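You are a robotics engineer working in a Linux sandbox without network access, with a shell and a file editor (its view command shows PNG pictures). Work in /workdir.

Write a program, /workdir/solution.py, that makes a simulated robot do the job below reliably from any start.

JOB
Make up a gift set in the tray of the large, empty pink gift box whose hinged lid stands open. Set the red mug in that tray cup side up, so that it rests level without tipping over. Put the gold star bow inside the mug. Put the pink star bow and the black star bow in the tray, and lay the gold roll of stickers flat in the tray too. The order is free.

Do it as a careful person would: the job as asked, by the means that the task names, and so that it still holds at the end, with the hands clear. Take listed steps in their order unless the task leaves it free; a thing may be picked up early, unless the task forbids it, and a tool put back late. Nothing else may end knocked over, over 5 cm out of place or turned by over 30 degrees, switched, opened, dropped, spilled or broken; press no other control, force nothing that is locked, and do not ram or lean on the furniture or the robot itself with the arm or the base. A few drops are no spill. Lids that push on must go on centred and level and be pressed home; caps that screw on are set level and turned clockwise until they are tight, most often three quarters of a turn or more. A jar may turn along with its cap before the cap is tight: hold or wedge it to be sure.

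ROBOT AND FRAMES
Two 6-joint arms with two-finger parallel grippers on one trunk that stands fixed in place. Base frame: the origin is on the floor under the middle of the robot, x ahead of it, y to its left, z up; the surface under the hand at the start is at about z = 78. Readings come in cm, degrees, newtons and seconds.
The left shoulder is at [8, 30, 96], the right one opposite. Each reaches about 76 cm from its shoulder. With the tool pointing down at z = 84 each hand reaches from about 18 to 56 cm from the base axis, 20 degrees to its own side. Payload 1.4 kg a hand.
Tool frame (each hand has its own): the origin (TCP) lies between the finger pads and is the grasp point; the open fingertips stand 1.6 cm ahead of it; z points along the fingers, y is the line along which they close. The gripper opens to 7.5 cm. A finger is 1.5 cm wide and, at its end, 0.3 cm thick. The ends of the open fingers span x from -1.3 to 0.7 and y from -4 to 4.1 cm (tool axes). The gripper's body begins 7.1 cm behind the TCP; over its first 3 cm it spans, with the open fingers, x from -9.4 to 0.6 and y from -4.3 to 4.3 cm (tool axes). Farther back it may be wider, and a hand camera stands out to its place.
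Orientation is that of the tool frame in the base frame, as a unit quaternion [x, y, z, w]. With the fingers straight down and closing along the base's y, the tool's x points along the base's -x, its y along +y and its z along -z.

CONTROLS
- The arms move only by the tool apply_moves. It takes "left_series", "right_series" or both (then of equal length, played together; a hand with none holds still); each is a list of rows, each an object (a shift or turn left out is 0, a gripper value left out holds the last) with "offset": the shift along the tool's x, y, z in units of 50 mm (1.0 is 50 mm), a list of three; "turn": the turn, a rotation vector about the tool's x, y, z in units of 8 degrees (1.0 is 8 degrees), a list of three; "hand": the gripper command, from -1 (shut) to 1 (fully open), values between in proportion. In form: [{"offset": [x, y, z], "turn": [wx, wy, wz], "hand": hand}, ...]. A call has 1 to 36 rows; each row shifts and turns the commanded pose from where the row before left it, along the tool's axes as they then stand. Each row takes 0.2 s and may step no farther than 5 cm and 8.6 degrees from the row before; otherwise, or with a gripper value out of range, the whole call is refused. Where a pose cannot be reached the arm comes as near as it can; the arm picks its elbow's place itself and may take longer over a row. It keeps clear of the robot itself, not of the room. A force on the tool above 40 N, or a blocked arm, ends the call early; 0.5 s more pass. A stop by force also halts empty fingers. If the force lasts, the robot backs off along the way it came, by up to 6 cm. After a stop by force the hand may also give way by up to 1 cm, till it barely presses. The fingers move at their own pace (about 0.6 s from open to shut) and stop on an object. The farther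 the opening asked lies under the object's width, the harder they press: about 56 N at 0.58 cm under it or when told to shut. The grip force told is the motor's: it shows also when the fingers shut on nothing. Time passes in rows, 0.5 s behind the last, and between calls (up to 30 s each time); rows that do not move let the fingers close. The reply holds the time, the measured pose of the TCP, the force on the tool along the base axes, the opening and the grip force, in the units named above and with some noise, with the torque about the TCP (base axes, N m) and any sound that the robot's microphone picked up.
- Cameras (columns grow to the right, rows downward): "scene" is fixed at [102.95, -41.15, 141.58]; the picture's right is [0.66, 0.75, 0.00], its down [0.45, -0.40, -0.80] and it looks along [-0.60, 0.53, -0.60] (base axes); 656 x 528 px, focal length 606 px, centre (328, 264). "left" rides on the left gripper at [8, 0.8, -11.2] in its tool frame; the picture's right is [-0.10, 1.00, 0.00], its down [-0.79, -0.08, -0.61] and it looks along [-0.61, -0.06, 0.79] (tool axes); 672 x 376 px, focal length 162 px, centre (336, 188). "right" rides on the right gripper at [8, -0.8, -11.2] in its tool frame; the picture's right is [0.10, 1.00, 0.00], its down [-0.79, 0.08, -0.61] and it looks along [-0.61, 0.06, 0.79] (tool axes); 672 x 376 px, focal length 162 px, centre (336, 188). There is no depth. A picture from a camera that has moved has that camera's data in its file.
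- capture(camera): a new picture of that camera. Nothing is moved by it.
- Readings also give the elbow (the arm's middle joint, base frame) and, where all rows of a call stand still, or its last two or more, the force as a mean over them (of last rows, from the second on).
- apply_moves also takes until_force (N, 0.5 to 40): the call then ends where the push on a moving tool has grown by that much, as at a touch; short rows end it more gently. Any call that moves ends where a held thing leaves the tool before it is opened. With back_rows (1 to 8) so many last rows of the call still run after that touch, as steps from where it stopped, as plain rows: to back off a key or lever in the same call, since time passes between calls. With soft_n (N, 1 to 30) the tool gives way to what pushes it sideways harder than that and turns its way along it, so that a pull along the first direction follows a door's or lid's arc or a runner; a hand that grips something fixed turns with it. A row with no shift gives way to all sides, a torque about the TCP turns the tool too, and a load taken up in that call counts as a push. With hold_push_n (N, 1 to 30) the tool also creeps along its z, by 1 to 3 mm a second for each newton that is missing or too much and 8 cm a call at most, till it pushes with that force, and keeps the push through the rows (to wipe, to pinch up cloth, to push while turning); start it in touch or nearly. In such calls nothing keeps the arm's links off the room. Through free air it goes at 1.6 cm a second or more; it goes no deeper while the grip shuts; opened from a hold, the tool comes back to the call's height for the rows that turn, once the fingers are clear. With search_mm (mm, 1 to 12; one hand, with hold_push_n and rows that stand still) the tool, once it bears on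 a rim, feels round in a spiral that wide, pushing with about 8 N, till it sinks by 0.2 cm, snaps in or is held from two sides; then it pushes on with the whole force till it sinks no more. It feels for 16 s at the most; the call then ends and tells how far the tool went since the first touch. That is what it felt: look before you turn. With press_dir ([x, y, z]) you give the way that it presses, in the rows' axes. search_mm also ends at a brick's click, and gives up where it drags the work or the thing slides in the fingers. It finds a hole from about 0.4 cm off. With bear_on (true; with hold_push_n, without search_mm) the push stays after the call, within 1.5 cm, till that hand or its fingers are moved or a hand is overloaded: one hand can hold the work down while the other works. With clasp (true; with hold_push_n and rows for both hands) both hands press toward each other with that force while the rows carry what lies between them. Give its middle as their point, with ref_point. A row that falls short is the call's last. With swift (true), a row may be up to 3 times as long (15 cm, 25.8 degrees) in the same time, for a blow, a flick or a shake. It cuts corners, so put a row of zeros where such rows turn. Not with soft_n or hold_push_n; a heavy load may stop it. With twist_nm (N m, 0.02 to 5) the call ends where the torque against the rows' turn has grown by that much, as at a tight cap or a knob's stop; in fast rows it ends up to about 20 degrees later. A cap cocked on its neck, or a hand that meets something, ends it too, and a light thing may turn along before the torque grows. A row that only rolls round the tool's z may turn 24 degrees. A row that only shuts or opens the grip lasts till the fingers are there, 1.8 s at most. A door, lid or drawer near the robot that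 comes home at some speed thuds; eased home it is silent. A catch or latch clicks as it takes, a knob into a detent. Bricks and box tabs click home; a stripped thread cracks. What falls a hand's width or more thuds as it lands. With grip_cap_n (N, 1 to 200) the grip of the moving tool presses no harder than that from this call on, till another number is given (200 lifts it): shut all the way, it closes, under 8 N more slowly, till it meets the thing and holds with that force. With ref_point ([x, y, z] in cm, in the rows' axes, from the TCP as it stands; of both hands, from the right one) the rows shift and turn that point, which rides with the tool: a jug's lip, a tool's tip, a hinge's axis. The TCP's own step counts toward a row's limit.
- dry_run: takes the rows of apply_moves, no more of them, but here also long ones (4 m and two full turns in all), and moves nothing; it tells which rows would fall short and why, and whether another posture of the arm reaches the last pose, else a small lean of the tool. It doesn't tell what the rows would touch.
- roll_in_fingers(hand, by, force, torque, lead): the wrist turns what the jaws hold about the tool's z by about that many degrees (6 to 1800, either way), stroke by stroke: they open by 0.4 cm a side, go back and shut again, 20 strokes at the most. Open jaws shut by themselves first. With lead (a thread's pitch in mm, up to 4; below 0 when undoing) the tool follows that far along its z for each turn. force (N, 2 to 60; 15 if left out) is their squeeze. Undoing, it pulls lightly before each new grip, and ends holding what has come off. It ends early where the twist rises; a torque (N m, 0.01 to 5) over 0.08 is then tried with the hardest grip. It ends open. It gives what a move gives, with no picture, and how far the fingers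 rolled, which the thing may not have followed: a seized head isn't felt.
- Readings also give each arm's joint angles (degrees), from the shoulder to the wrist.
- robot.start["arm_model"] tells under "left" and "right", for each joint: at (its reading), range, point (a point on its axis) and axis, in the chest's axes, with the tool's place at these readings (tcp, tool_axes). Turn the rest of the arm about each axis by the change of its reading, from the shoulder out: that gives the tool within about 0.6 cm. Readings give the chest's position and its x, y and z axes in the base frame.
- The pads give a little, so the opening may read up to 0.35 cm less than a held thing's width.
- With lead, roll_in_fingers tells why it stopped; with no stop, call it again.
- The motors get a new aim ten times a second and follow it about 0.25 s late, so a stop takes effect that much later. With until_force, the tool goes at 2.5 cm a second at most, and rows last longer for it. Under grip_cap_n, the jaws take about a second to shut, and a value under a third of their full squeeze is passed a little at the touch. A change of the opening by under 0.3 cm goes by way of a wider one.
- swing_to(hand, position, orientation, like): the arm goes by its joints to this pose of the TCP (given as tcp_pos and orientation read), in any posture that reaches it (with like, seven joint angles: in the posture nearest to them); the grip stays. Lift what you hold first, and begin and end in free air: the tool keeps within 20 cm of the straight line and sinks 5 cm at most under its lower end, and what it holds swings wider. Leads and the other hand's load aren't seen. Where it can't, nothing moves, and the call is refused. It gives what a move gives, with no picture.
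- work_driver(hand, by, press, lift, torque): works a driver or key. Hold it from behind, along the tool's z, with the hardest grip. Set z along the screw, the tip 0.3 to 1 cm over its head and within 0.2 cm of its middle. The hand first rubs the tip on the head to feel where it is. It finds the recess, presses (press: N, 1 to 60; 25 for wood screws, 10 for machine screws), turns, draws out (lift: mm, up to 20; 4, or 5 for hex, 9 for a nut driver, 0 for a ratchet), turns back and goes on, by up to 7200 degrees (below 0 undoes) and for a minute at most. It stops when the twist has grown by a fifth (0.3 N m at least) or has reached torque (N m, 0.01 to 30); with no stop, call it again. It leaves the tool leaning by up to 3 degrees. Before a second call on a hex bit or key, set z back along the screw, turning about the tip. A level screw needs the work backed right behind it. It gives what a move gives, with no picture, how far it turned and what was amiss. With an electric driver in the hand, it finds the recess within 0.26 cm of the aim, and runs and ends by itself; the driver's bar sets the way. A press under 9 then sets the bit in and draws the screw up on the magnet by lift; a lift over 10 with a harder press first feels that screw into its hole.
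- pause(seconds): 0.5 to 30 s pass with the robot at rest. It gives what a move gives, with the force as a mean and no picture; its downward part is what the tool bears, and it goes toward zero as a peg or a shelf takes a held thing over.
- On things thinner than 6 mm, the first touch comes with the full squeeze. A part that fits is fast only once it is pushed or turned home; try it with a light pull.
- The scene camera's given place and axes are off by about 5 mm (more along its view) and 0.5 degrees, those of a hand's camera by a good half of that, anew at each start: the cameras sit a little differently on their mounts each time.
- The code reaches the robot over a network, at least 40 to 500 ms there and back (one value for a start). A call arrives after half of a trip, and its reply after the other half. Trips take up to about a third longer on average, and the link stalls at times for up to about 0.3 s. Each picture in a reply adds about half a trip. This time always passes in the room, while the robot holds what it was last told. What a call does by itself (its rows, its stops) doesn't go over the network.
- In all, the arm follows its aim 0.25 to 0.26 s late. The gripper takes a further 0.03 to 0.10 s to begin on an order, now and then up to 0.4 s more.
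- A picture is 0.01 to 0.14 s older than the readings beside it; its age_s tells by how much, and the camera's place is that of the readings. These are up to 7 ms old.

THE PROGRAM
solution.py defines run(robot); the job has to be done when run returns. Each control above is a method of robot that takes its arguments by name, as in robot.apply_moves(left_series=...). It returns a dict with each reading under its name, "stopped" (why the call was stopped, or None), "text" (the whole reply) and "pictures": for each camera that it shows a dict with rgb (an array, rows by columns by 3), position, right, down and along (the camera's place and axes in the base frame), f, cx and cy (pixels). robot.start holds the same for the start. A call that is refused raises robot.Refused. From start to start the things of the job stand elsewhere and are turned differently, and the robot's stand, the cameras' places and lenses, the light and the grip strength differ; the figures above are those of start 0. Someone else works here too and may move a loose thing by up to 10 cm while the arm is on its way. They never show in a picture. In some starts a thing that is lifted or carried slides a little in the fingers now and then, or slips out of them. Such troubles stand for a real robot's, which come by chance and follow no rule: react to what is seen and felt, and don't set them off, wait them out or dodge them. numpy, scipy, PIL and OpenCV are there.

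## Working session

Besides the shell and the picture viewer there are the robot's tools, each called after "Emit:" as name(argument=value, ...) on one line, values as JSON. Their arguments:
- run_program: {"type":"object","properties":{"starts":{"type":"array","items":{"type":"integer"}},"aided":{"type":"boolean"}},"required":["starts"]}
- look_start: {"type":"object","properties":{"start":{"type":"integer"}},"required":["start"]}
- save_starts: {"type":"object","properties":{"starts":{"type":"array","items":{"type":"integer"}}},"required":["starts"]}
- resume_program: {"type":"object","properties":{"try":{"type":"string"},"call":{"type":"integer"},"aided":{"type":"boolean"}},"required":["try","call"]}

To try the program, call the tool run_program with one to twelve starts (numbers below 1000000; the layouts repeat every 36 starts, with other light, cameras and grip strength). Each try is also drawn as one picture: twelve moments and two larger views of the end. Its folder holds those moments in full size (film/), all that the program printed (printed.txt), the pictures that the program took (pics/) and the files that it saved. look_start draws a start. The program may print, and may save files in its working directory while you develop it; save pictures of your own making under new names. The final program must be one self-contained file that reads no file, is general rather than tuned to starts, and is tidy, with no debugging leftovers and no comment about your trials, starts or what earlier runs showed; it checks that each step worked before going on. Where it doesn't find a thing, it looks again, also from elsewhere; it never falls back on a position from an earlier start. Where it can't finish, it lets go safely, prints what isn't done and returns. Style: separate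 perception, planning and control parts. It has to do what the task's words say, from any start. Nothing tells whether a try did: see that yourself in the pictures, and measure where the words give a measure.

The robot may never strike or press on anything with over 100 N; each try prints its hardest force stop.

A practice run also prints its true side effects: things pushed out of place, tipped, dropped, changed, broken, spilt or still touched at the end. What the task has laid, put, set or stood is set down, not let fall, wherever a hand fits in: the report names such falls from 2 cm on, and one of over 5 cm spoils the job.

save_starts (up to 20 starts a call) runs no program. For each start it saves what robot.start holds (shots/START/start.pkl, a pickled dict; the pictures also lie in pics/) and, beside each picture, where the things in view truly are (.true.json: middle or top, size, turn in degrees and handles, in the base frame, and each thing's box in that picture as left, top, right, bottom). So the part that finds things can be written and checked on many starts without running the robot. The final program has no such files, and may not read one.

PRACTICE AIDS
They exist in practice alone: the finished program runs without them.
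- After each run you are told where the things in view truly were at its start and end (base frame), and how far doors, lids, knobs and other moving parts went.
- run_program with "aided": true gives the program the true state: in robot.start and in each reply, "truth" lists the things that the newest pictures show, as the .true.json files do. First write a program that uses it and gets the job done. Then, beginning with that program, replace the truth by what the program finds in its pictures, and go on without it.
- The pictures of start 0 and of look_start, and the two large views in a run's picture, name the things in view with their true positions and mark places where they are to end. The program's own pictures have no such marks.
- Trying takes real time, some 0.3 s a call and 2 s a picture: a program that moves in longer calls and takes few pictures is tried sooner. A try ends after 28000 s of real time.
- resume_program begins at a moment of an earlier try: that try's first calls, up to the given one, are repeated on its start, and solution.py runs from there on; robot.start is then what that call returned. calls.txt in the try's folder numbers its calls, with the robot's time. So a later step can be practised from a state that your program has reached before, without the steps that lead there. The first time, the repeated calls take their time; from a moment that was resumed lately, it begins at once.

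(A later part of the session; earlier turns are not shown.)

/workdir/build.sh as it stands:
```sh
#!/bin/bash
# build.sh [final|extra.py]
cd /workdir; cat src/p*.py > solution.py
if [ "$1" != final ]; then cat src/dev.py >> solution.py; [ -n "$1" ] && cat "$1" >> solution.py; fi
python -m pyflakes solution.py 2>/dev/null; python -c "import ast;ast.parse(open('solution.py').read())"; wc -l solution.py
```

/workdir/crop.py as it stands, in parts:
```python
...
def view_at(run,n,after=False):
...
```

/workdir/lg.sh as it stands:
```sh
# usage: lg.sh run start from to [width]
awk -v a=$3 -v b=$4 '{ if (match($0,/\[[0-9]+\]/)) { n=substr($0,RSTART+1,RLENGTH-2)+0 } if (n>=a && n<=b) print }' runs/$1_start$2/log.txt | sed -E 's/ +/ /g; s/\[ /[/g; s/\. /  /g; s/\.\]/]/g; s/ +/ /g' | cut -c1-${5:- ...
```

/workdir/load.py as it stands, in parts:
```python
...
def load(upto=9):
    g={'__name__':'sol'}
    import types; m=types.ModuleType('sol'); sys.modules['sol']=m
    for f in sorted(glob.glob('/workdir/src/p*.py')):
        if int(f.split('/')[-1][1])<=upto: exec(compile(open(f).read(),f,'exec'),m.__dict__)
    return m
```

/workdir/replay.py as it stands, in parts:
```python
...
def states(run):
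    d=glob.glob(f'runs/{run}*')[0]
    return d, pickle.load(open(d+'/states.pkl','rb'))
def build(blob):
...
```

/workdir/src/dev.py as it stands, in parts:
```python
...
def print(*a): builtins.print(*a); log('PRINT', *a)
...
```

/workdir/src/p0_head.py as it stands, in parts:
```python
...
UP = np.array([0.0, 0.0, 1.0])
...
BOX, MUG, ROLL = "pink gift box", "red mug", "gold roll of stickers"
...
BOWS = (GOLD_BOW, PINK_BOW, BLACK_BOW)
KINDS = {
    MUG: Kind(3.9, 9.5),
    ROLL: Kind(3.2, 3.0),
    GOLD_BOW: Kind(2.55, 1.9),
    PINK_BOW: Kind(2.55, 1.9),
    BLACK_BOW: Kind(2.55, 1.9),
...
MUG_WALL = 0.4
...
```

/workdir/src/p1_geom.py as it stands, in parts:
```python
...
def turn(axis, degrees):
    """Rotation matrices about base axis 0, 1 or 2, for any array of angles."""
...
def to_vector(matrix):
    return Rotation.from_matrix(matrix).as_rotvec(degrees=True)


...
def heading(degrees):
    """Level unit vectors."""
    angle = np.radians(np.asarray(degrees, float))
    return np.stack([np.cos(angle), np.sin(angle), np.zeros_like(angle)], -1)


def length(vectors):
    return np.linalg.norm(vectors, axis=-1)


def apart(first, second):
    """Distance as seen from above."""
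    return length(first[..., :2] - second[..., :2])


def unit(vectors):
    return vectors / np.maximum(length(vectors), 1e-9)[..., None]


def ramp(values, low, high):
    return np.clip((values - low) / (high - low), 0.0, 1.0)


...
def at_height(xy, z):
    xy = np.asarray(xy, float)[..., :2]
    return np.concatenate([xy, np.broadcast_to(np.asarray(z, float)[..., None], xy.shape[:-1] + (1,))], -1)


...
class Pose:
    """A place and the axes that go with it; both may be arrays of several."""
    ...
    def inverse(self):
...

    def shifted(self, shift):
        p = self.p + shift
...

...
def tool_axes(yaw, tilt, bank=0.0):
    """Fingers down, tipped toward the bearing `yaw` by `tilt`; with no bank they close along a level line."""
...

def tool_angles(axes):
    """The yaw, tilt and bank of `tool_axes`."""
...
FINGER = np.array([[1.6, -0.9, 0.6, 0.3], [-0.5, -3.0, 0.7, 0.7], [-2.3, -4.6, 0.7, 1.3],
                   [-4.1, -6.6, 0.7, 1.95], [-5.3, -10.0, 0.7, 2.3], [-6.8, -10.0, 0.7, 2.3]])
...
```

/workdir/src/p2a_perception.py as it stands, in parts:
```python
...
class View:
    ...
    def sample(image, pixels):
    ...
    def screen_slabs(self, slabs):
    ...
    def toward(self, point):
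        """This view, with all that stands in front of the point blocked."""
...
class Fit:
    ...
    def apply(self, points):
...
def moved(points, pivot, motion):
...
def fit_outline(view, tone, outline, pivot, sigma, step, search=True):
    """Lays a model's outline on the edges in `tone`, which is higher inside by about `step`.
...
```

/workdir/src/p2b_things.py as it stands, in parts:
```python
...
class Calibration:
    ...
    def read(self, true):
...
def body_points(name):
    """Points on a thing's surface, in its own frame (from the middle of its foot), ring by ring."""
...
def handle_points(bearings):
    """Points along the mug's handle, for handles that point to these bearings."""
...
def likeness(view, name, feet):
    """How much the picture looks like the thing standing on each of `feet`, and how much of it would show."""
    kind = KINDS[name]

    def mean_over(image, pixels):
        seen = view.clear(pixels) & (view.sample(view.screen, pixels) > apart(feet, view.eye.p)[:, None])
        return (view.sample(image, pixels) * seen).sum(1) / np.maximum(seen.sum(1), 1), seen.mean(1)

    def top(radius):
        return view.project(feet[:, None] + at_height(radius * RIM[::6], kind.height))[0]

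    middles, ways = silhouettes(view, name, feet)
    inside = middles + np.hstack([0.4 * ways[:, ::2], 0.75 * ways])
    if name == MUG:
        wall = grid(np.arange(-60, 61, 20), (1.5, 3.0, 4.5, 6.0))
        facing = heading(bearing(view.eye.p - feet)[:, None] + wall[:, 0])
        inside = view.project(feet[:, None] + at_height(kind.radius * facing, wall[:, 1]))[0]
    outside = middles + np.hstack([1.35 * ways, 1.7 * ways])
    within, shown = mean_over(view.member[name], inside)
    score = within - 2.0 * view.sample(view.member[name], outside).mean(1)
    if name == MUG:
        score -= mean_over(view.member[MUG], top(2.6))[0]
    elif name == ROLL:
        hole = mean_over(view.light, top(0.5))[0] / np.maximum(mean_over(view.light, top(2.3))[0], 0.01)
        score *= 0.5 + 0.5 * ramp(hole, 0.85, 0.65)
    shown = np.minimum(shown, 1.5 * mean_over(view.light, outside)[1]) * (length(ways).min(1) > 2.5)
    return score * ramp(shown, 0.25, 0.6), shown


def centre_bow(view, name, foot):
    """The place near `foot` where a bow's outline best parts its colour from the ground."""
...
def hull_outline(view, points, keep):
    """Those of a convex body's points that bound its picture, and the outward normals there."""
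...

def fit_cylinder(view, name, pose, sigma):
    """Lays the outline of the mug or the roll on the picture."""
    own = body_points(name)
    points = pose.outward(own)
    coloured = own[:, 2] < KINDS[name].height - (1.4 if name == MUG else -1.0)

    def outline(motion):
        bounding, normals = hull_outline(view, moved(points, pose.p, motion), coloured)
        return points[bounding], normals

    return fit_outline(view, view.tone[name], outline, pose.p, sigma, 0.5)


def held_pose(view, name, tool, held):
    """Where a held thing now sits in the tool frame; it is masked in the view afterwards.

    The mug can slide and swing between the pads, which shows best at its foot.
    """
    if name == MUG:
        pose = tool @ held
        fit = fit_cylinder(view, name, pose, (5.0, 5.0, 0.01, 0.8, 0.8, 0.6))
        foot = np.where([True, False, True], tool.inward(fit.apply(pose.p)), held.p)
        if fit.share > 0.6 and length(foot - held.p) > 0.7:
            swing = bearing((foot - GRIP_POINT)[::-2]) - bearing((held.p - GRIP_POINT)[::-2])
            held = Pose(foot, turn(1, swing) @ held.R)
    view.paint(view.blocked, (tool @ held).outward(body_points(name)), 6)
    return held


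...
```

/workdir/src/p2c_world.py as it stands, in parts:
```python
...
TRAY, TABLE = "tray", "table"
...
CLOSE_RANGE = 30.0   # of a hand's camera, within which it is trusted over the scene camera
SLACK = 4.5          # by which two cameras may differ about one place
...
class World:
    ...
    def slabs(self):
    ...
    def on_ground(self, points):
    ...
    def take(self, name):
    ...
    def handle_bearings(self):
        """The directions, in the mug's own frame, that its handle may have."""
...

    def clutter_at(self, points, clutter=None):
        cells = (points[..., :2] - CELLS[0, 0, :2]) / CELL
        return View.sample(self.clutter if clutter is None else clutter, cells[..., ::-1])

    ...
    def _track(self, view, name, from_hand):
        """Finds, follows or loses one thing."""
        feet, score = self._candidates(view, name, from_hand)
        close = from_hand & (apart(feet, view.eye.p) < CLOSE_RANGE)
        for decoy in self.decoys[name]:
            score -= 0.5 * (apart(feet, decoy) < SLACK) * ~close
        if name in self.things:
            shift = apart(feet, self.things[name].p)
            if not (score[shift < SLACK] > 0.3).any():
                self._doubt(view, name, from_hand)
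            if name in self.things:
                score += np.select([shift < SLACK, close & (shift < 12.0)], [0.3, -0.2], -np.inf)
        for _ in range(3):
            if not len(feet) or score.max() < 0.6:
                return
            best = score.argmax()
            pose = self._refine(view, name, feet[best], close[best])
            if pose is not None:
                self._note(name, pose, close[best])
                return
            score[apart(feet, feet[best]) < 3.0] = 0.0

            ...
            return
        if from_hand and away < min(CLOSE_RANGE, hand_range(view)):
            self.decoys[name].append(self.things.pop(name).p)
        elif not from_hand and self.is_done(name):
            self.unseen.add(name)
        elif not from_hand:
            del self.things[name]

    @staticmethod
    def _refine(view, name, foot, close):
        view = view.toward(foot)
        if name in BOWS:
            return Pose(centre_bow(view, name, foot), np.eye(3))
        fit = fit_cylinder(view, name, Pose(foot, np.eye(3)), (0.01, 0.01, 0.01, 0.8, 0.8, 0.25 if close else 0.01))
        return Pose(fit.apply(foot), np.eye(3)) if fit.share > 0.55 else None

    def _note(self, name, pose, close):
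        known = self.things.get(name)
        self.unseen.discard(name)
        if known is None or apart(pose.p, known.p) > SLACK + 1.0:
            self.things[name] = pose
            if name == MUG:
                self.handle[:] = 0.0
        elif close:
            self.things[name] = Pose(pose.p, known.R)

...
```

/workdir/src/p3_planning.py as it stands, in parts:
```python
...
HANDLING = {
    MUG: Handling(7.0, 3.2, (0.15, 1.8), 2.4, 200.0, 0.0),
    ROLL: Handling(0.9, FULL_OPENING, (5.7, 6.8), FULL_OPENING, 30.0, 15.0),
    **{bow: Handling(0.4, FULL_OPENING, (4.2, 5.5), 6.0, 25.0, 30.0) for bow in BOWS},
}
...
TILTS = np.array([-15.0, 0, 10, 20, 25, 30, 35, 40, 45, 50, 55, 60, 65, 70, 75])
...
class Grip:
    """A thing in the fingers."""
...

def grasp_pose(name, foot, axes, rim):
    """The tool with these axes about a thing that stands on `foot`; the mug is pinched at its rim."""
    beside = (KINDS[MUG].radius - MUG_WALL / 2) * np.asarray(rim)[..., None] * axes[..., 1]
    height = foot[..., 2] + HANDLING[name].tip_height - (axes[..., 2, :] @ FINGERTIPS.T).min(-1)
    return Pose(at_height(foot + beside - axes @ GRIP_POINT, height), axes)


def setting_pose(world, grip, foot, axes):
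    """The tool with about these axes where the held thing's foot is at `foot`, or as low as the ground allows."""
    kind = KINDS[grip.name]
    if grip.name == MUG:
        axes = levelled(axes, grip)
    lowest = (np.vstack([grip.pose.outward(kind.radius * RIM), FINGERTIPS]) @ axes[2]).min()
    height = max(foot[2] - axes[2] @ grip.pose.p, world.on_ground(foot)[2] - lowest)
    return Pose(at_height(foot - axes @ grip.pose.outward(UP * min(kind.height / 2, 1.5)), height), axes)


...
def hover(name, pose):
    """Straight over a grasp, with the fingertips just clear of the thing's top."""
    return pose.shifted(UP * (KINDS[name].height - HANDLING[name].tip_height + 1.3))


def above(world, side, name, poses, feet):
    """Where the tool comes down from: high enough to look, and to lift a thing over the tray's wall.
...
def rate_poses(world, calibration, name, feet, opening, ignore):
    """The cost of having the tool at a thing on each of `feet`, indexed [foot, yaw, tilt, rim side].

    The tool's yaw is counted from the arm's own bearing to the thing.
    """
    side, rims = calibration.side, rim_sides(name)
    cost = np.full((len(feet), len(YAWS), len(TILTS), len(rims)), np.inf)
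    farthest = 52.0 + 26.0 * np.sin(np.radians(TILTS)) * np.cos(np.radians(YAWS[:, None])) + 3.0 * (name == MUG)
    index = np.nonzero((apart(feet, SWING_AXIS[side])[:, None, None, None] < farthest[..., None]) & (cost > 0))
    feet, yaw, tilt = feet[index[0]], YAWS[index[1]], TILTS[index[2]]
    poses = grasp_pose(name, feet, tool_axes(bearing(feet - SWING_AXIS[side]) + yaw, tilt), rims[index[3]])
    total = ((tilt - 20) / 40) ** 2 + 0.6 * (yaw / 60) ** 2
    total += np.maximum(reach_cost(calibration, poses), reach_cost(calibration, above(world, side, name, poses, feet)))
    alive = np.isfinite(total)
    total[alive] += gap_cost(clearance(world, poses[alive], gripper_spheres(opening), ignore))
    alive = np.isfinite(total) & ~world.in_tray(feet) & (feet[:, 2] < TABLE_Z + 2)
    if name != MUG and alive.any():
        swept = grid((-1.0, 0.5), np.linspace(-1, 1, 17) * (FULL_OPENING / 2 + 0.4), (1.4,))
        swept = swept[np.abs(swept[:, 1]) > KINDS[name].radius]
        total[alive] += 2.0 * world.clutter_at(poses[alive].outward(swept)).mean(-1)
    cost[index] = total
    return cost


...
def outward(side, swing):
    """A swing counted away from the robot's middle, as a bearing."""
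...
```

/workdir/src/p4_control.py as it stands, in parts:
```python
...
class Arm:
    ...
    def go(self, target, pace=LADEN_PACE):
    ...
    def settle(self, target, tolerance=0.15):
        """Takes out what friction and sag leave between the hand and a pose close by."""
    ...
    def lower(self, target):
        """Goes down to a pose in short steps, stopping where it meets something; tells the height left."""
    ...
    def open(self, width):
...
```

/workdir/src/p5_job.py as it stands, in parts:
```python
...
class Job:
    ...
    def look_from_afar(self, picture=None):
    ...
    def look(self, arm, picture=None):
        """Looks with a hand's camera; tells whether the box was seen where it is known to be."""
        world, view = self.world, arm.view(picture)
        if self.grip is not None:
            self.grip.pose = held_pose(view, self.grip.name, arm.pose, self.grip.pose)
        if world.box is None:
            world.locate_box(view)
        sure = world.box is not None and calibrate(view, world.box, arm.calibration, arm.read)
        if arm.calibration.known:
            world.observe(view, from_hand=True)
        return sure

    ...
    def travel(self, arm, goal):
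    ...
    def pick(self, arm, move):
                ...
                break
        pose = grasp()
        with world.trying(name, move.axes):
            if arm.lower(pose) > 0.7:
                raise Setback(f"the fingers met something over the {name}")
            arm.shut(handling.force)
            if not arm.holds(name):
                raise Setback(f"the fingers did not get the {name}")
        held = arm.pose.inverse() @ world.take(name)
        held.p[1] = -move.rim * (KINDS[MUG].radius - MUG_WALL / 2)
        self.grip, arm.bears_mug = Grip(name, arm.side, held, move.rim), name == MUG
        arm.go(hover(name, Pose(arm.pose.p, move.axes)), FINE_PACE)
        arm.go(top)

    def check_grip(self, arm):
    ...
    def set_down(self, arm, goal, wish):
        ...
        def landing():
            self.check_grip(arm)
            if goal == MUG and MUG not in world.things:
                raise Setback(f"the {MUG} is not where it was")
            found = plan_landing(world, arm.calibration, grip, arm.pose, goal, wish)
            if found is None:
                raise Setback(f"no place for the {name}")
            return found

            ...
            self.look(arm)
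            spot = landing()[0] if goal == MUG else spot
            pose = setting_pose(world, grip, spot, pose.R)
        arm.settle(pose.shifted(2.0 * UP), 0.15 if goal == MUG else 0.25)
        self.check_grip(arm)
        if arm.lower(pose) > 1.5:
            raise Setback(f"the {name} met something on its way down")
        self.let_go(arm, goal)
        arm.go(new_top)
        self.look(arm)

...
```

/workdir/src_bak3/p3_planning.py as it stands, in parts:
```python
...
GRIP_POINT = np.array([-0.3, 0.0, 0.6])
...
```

View /workdir/v/a.png

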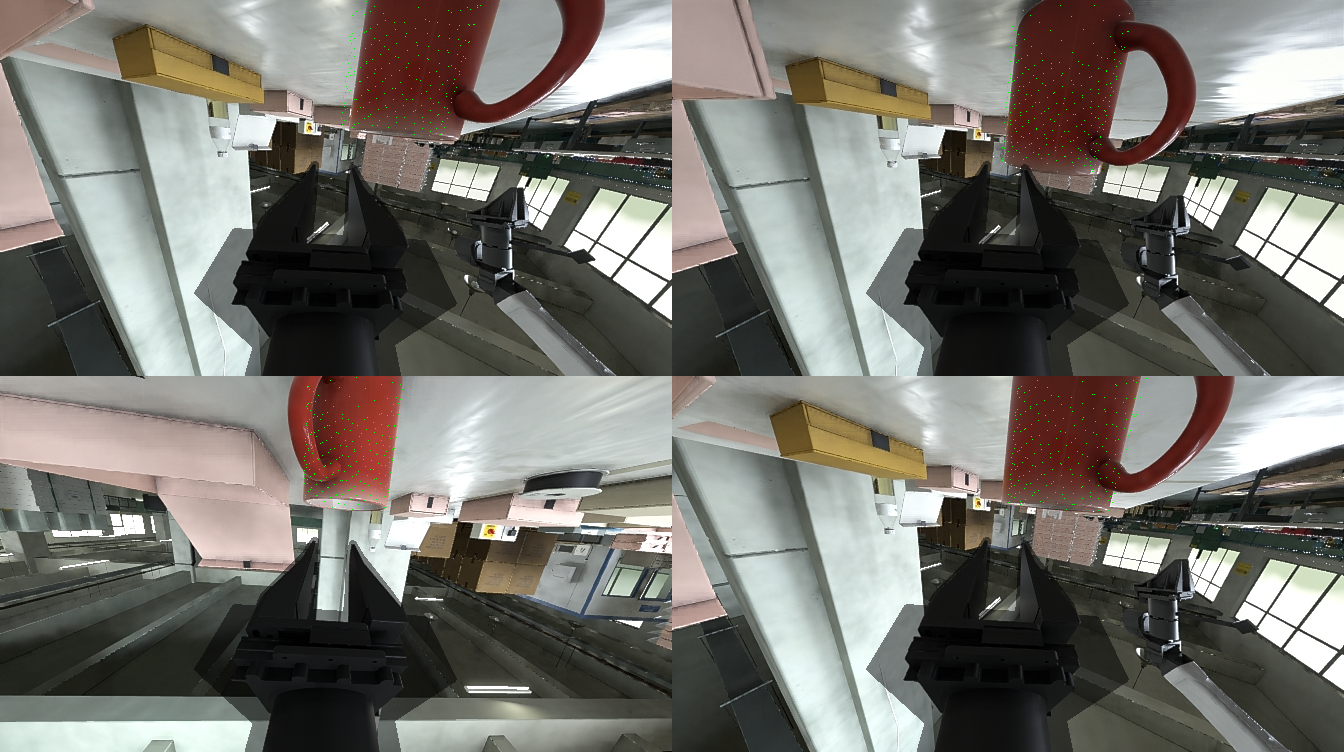

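```bash
cd /workdir && ./lg.sh 012 3 257 287 215 | sed -E 's/gold r\[[^]]*\] pink s\[[^]]*\] black \[[^]]*\]//; s/ star\[[^]]*\]//g; s/ seal\[[^]]*\]//'
```

```text
 [257] t373.0 r rows 1 at [40.53 8.37 89.38] [94 65 -1] lag [-0.02 -0.12 0.56] [1 -0 -1] F [1 -0 2] w 3.2 g 0.1 
 [258] t373.9 r rows 1 at [40.4 8.3 88.39] [94 65 -1] lag [-0.01 -0.11 0.57] [1 -0 -1] F [1 1 2] w 3.2 g 0.0 
 [259] t374.8 r rows 1 at [40.43 8.35 87.41] [93 65 -1] lag [0.02 -0.06 0.59] [1 -0 -1] F [2 -0 3] w 3.2 g 0.1 
 [260] t375.9 r rows 1 at [40.52 8.42 86.74] [95 65 -2] lag [0.18 0.08 0.92] [2 1 -2] F [1 0 4] w 3.2 g 0.0 
 [261] t376.8 r rows 1 at [40.52 8.49 86.73] [96 66 -4] lag [0.32 0.27 1.33] [4 1 -3] F [-0 0 5] w 3.2 g 0.5 
 [262] t377.7 r rows 1 at [40.49 8.54 86.74] [98 67 -6] lag [0.43 0.48 1.76] [5 2 -5] F [1 2 3] w 3.2 g 0.2 
 [263] t378.8 r rows 1 at [40.37 8.53 86.72] [97 67 -5] lag [0.31 0.47 1.74] [4 2 -4] F [-1 -1 4] w 0.81 g 56.6 
 [264] t379.7 r rows 1 at [40.37 8.53 86.73] [97 67 -5] lag [0.31 0.47 1.75] [4 2 -4] F [-1 -0 4] w 0.81 g 55.9 
 [265] t381.8 r rows 7 at [40.45 8.43 90.3 ] [91 65 1] lag [0.08 -0.1 -0.23] [-1 -0 1] F [0 0 -6] w 0.79 g 56.2 
 [266] t382.7 r rows 1 at [40.25 8.21 91.21] [91 64 1] lag [0.06 -0.18 -0.29] [-2 -1 1] F [0 0 -6] w 0.78 g 56.0 
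SET tray [71.72 -3.4 78.3 ]
LOOK [267] right False twist [1.2 -0.2 4.4] shift [1.38 -0.92 -0.92] grip [8.38 3.7 4.21] up [0.04 0.02 1 ] |  h3
 truth mug[36.4 8.3 86.8]<tool [4.1 3.8 1.9]>tilt90<tool [5.3 3.4 3 ]>
 [268] t388.2 r rows 19 at [70.89 -6.85 97.82] [10 65 -8] lag [-0.53 -0.03 1.24] [4 -0 -4] F [-3 -1 -3] w 0.78 g 55.4 
LOOK [269] right True twist [1.3 0 4.3] shift [0.94 -0.5 -0.88] grip [8.38 3.7 4.21] up [0.01 0.02 1 ] |  h3
 truth mug[69.9 -3.4 93 ]tilt4<tool [4.5 3.3 1.6]>tilt89<tool [5.8 2.9 2.5]>
 [270] t390.3 r rows 1 at [71.33 -6.93 97.15] [9 65 -7] lag [-0.56 -0.14 1.21] [4 -0 -3] F [-1 1 -3] w 0.78 g 56.1 
 [271] t391.6 r rows 3 at [71.23 -6.96 91.52] [9 65 -7] lag [-0.19 -0.14 1.74] [3 -0 -3] F [0 0 -0] w 0.78 g 55.6 
LOOK [272] right True twist [1.2 0.7 4.5] shift [0.61 -0.94 -0.83] grip [6.66 3.7 3.38] up [0.02 0.02 1 ] |  h3
 truth mug[70.7 -4 86.7]tilt4<tool [4.4 3.5 1.9]>tilt89<tool [5.7 3.3 2.9]>
 [273] t393.6 r rows 2 at [71.08 -7.1 88.72] [10 65 -8] lag [-0.48 -0.29 0.79] [5 -1 -5] F [1 -0 -2] w 0.78 g 55.9 
 [274] t394.6 r rows 1 at [71.58 -6.94 88.55] [10 65 -8] lag [-0.28 -0.35 1.04] [4 -1 -4] F [-13 -6 -3] w 0.78 g 55.9 
 [275] t395.5 r rows 1 at [71.59 -6.84 88.64] [10 66 -8] lag [-0.06 -0.31 1.47] [4 -1 -4] F [4 1 -1] w 0.78 g 55.9 
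 [276] t396.4 r rows 1 at [71.59 -6.84 88.2 ] [9 66 -7] lag [0.16 -0.27 1.42] [3 -0 -3] F [10 5 0] w 0.78 g 55.9 
 [277] t397.3 r rows 1 at [71.73 -6.77 88.04] [9 67 -6] lag [0.45 -0.2 2.26] [2 1 -1] F [3 1 -1] w 0.78 g 56.1 
 [278] t398.2 r rows 1 at [71.97 -6.72 88 ] [7 69 -5] lag [0.94 -0.08 3.22] [-1 3 2] F [6 3 2] w 0.78 g 56.0 
PRINT Setback: the red mug met something on its way down
RECOVER ['red mug'] set()
 [279] t399.5 r rows 3 at [71.48 -7.04 90.03] [11 66 -9] lag [-0.49 -0.32 -1.47] [6 -3 -6] F [8 4 -7] w 0.78 g 56.1 
SET table None
LOOK [280] right True twist [0.9 0.7 4.6] shift [0.56 -1.2 -1 ] grip [6.66 3.7 3.38] up [-0.01 0.03 1 ] |  h3
 truth mug[71.5 -3.8 85.2]tilt5<tool [4.3 3.7 2 ]>tilt88<tool [5.6 3.3 3 ]>
 [281] t403.6 r rows 11 at [61.45 2.48 93.23] [38 66 -5] lag [-0.08 -0.38 1.73] [0 -0 -1] F [1 1 0] w 0.78 g 56.6 
LOOK [282] right True twist [1.3 -0.1 4.2] shift [0.82 -0.94 -0.78] grip [8.39 3.7 4.33] up [-0.01 -0.01 1 ] |  h3
 truth mug[60 5.5 88.5]tilt4<tool [4.4 3.3 1.9]>tilt89<tool [5.7 3 2.9]>
 [283] t406.4 r rows 5 at [58.47 2.48 92.72] [39 65 -5] lag [-0.14 -0.5 1.22] [0 -0 -1] F [-8 -4 -3] w 0.78 g 56.0 
LOOK [284] right True twist [1.3 -0.4 4.2] shift [0.99 -0.81 -0.87] grip [8.39 3.7 4.33] up [-0 0 1] |  h3
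 truth mug[56.7 5.1 87.9]tilt4<tool [4.4 3.3 1.7]>tilt89<tool [5.7 2.9 2.7]>
 [285] t408.7 r rows 2 at [55.6 2.44 90.63] [41 62 -5] lag [-0.1 -0.58 -0.87] [1 -3 -2] F [5 4 -3] w 0.78 g 55.6 
LOOK [286] right True twist [1.2 -0.6 4.3] shift [1.2 -0.66 -1.19] grip [8.39 3.7 4.33] up [0.03 0.03 1 ] |  h3
 truth mug[53.3 4.9 85.9]tilt4<tool [4.4 3.3 1.3]>tilt92<tool [5.7 3 2.3]>
PRINT Setback: the place for the red mug keeps changing
 [287] t410.7 r rows 1 at [55.56 2.57 89.81] [41 63 -5] lag [-0.17 -0.41 -0.37] [1 -2 -1] F [-2 -1 -4] w 0.78 g 56.1 
```

```bash
cd /workdir && cat > ed.py <<'E'
def sub(f,a,b):
    f='src/'+f; s=open(f).read(); assert s.count(a)==1,(f,a,s.count(a)); open(f,'w').write(s.replace(a,b))
def between(f,a,b,new):
    f='src/'+f; s=open(f).read(); assert s.count(a)==1,(f,a,s.count(a)); i=s.index(a); j=s.index(b,i+len(a)); open(f,'w').write(s[:i]+new+s[j:])
E
python - <<'E'
from ed import *
between('p2b_things.py','def fit_cylinder(','def held_pose(','''def fit_cylinder(view, name, pose, sigma, handle=np.zeros((0, 3))):
    """Lays the outline of the mug or the roll on the picture, but not where the points of `handle` may hide it."""
    own = body_points(name)
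    points, handle = pose.outward(own), pose.outward(handle)
    coloured = own[:, 2] < KINDS[name].height - (1.4 if name == MUG else -1.0)

    def outline(motion):
        body, knobs = moved(points, pose.p, motion), moved(handle, pose.p, motion)
        gaps = length(unit(body - view.eye.p)[:, None] - unit(knobs - view.eye.p)) * length(knobs - view.eye.p)
        bounding, normals = hull_outline(view, body, coloured & (gaps > 1.1).all(1))
        return points[bounding], normals

    return fit_outline(view, view.tone[name], outline, pose.p, sigma, 0.5)


''')
sub('p2b_things.py','def held_pose(view, name, tool, held):','def held_pose(view, name, tool, held, handle):')
sub('p2b_things.py','(5.0, 5.0, 0.01, 0.8, 0.8, 0.6))','(5.0, 5.0, 0.01, 0.8, 0.8, 0.6), handle)')
sub('p2b_things.py','''    score = within - 2.0 * view.sample(view.member[name], outside).mean(1)
    if name == MUG:
        score -= mean_over(view.member[MUG], top(2.6))[0]
''','''    around = np.sort(view.sample(view.member[name], outside), 1)
    score = within - 2.0 * (around[:, :-6] if name == MUG else around).mean(1)
    if name == MUG:
        steepness = (view.eye.p[2] - feet[:, 2] - kind.height) / apart(feet, view.eye.p)
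        score -= mean_over(view.member[MUG], top(2.6))[0] * ramp(steepness, 0.1, 0.3)
''')
sub('p2c_world.py','''    def clutter_at(self''','''    def sure_handle(self):
        """Points on the mug's handle in the mug's own frame; none while its direction is unsure."""
        bearings = self.handle_bearings()
        return handle_points(bearings if len(bearings) <= 10 else bearings[:0]).reshape(-1, 3)

    def clutter_at(self''')
sub('p2c_world.py','''        """Finds, follows or loses one thing."""
''','''        """Finds, follows or loses one thing."""
        if name == MUG and name in self.things and from_hand and apart(self.things[MUG].p, view.eye.p) < CLOSE_RANGE:
            pose = self._refine(view, MUG, self.things[MUG].p, True)
            if pose is not None:
                return self._note(MUG, pose, True)
''')
between('p2c_world.py','    @staticmethod\n    def _refine','    def _note(','''    def _refine(self, view, name, foot, close):
        """The pose near `foot` at which the thing's outline fits the picture; or None."""
        view, foot = view.toward(foot), self.on_ground(foot)
        if name in BOWS:
            return Pose(centre_bow(view, name, foot), np.eye(3))
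        pose, handle = Pose(foot, np.eye(3)), np.zeros((0, 3))
        if name == MUG and name in self.things and apart(foot, self.things[MUG].p) < SLACK:
            pose, handle = Pose(foot, self.things[MUG].R), self.sure_handle()
        fit = fit_cylinder(view, name, pose, (0.01, 0.01, 0.01, 0.8, 0.8, 0.25 if close else 0.01), handle)
        return Pose(fit.apply(foot), np.eye(3)) if fit.share > (0.7 if close else 0.55) else None

''')
sub('p2c_world.py','''                self._note(name, pose, close[best])
                return
''','''                return self._note(name, pose, close[best])
''')
sub('p5_job.py','held_pose(view, self.grip.name, arm.pose, self.grip.pose)','held_pose(view, self.grip.name, arm.pose, self.grip.pose, world.sure_handle())')
# depth at the rim
sub('p3_planning.py','''def grasp_pose(name, foot, axes, rim):''','''def rim_depths():
    """For each of TILTS, how deep the fingers can straddle the mug's wall before the inner one meets the rim."""
    z = np.linspace(FINGER[0, 0], -4.0, 57)
    edges = np.vstack([np.column_stack([np.interp(-z, -FINGER[:, 0], FINGER[:, k]), 0 * z, z]) for k in (1, 2)])
    ahead, _, height = np.moveaxis(tool_axes(0.0, TILTS) @ (edges - GRIP_POINT).T, 1, 0)
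    return np.where(np.abs(ahead) > 2.6, height - height.min(1, keepdims=True), np.inf).min(1)


RIM_DEPTHS = rim_depths()


def tip_height(name, axes):
    """Of the fingertips over the foot of a thing that they hold."""
    if name != MUG:
        return HANDLING[name].tip_height
    tilt = np.degrees(np.arctan2(-axes[..., 2, 0], -axes[..., 2, 2]))
    return np.maximum(HANDLING[MUG].tip_height, KINDS[MUG].height - np.interp(tilt, TILTS, RIM_DEPTHS))


def grasp_pose(name, foot, axes, rim):''')
sub('p3_planning.py','height = foot[..., 2] + HANDLING[name].tip_height - (axes','height = foot[..., 2] + tip_height(name, axes) - (axes')
sub('p3_planning.py','KINDS[name].height - HANDLING[name].tip_height + 1.3','KINDS[name].height - tip_height(name, pose.R) + 1.3')
sub('p3_planning.py','''    total = ((tilt - 20) / 40) ** 2 + 0.6 * (yaw / 60) ** 2
''','''    total = ((tilt - 20) / 40) ** 2 + 0.6 * (yaw / 60) ** 2
    total += (name == MUG) * 1.5 * ramp(RIM_DEPTHS[index[2]], 2.2, 0.9) ** 2
''')
sub('p3_planning.py','''def setting_pose(''','''def first_grip(name, side, tool, pose, rim):
    """The grip on a thing that stands at `pose`, once the pads have squared it between them."""
    held = Pose(tool.p, tool_axes(*tool_angles(tool.R)[:2])).inverse() @ pose
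    held.p[1] = -rim * (KINDS[MUG].radius - MUG_WALL / 2)
    return Grip(name, side, held, rim)


def setting_pose(''')
sub('p5_job.py','''        held = arm.pose.inverse() @ world.take(name)
        held.p[1] = -move.rim * (KINDS[MUG].radius - MUG_WALL / 2)
        self.grip, arm.bears_mug = Grip(name, arm.side, held, move.rim), name == MUG
''','''        self.grip, arm.bears_mug = first_grip(name, arm.side, arm.pose, world.take(name), move.rim), name == MUG
''')
between('p5_job.py','''        if name == MUG:
            self.look(arm)
        spot, pose = landing()''','''        self.check_grip(arm)
        if arm.lower(pose)''','''        def approach(spot, pose):
            self.travel(arm, above(world, arm.side, name, pose, spot))
            if not self.look(arm) and goal == TRAY:
                self.look_from_afar()
                self.look(arm)

        if name == MUG:
            self.look(arm)
        spot, first = landing()
        approach(spot, first)
        wish = wish or Pose(spot, first.R @ grip.pose.R)
        spot, pose = landing()
        if apart(pose.p, first.p) > 2.0 or length(to_vector(pose.R.T @ first.R)) > 12.0:
            approach(spot, pose)
        top = above(world, arm.side, name, pose, spot)
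        arm.settle(top, 0.6)
        if goal == MUG:
            arm.go(pose.shifted(2.0 * UP))
            self.look(arm)
            spot = landing()[0]
        pose = setting_pose(world, grip, spot, pose.R)
        arm.go(pose.shifted(2.0 * UP))
        arm.settle(pose.shifted(2.0 * UP), 0.15 if goal == MUG else 0.25)
''')
sub('p5_job.py','arm.go(new_top)','arm.go(top)')
E
./build.sh final; python -c "
from load import load
S=load(9); print(dict(zip(S.TILTS,S.RIM_DEPTHS.round(1))))"
cat > t_mug.py <<'E'
from crop import *
for run in sys.argv[1:]:
    d,st=states(run); errs=[]
    for e in st:
        n,side,b,a,T=e
        if side=='scene' or not T: continue
        W,A,g=build(b)
        if S.MUG not in W.things or W.box is None: continue
        t=[t for t in T if t['name']=='mug']; bx=[t for t in T if t['name']=='large magnetic gift box']
        if bx: B=S.Pose(S.at_height(np.array(bx[0]['centre']),78.),S.turn(2,bx[0]['yaw']+90))
        if not t: continue
        pic,v,W,e=view_at(run,n)
        if S.apart(W.things[S.MUG].p,v.eye.p)>30: continue
        c=(W.box@B.inverse()).outward(np.array(t[0]['centre'])-1.9*S.heading(t[0]['yaw']))
        old=build(a)[0].things.get(S.MUG)
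        W.things[S.MUG]=S.Pose(S.at_height(c+[.7,-.7,0],78.),W.things[S.MUG].R)
        v.screen_slabs(W.slabs()); W._track(v,S.MUG,True)
        new=W.things.get(S.MUG)
        errs.append((n,old and round(float(S.apart(old.p,c)),1),new and round(float(S.apart(new.p,c)),1)))
    print(run,errs)
E
python t_mug.py 012_start3 012_start1 012_start0 009_start3
```

```text
1974 solution.py
{np.float64(-15.0): np.float64(1.3), np.float64(0.0): np.float64(2.1), np.float64(10.0): np.float64(2.9), np.float64(20.0): np.float64(4.3), np.float64(25.0): np.float64(4.6), np.float64(30.0): np.float64(3.8), np.float64(35.0): np.float64(3.4), np.float64(40.0): np.float64(2.9), np.float64(45.0): np.float64(2.5), np.float64(50.0): np.float64(2.2), np.float64(55.0): np.float64(1.9), np.float64(60.0): np.float64(1.7), np.float64(65.0): np.float64(1.4), np.float64(70.0): np.float64(1.1), np.float64(75.0): np.float64(0.8)}Traceback (most recent call last):
  File "/workdir/t_mug.py", line 13, in <module>
    if S.apart(W.things[S.MUG].p,v.eye.p)>30: continue
               ~~~~~~~~^^^^^^^
KeyError: 'red mug'
```

```bash
cd /workdir && sed -i "s/if side=='scene' or not T: continue/if side=='scene' or not T or n==0: continue/" t_mug.py && python t_mug.py 012_start3 012_start1 012_start0 009_start3
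```

```text
012_start3 [(23, 0.3, 0.3), (26, 0.2, 0.2), (34, 0.2, 0.2), (123, 0.2, 0.2), (125, 0.2, 0.2), (151, 0.4, 0.4), (156, 0.8, 0.8), (159, 5.2, 0.3), (164, 2.5, 0.2), (167, 0.4, 0.4), (172, 0.5, 0.5), (174, 0.6, 0.5), (188, 0.1, 0.1), (190, 0.1, 0.1), (205, 0.3, 0.3), (207, 0.4, 0.3), (218, 0.1, 0.1), (220, 0.1, 0.0), (246, 0.0, 0.1), (251, 0.4, 0.4), (253, 0.6, 0.6), (299, 0.2, 0.2), (302, 0.7, 0.7), (332, 0.4, 0.2), (337, 0.5, 1.0)]
012_start1 [(4, 1.0, 0.9), (6, 1.0, 1.0), (18, 0.2, 0.3), (20, 0.3, 0.3), (29, 0.2, 0.2), (125, 0.4, 0.4), (127, 0.4, 0.4), (153, 0.4, 0.4), (158, 0.4, 0.4), (161, 0.3, 0.2), (188, 0.7, 1.0), (191, 0.7, 1.0), (195, 0.7, 1.0)]
012_start0 [(16, 0.5, 0.5), (19, 0.4, 0.4), (27, 0.4, 0.4), (30, 0.4, 0.2), (137, 0.5, 0.5), (139, 0.5, 0.5), (167, 0.4, 0.4)]
009_start3 [(22, 0.5, 0.5), (24, 0.4, 0.4), (34, 3.2, 0.5), (119, 0.1, 0.1), (121, 0.2, 0.2), (131, 0.2, 0.2), (133, 0.2, 0.2), (160, 0.2, 0.2), (165, 0.6, 0.6), (167, 0.6, 0.6), (181, 0.6, 0.6), (183, 0.6, 0.6), (222, 1.3, 1.3), (226, 4.5, 1.0), (228, 4.9, 4.8), (263, 0.4, 1.0), (267, 0.3, 0.3), (269, 0.3, 0.3), (272, 0.4, 0.4), (276, 0.6, 0.6), (278, 0.5, 0.5), (283, 0.3, 1.0), (292, 0.4, 0.4), (294, 0.5, 0.5), (297, 0.5, 0.5), (308, 0.6, 0.8), (310, 0.9, 1.0), (327, 0.3, 0.3), (329, 0.4, 0.4), (332, 0.3, 0.3), (338, 0.3, 0.3), (340, 0.3, 0.3), (343, 0.4, 0.4), (350, 0.5, 0.6), (352, 0.5, 0.5), (357, 0.3, 0.3), (366, 0.7, 0.7), (368, 0.9, 0.9), (373, 0.6, 0.6), (387, 0.6, 1.0), (389, 0.5, 1.0), (403, 0.4, 0.4), (405, 0.4, 0.4), (409, 0.5, 0.5), (415, 0.3, 0.2), (417, 0.3, 0.2), (420, 0.1, 0.2), (426, 0.5, 0.3), (428, 0.5, 0.4), (431, 0.5, 0.5), (437, 0.6, 0.6), (439, 0.6, 0.6), (442, 0.4, 0.4), (451, 0.4, 0.4), (453, 0.4, 0.4), (493, 0.2, 0.1), (495, 0.2, 0.2), (498, 0.2, 0.2), (503,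 0.1, 0.1), (505, 0.3, 0.3), (507, 0.3, 0.3), (541, 0.5, 1.0), (546, 0.5, 1.0)]
```

```bash
cd /workdir && ./build.sh
```

```text
2053 solution.py
```

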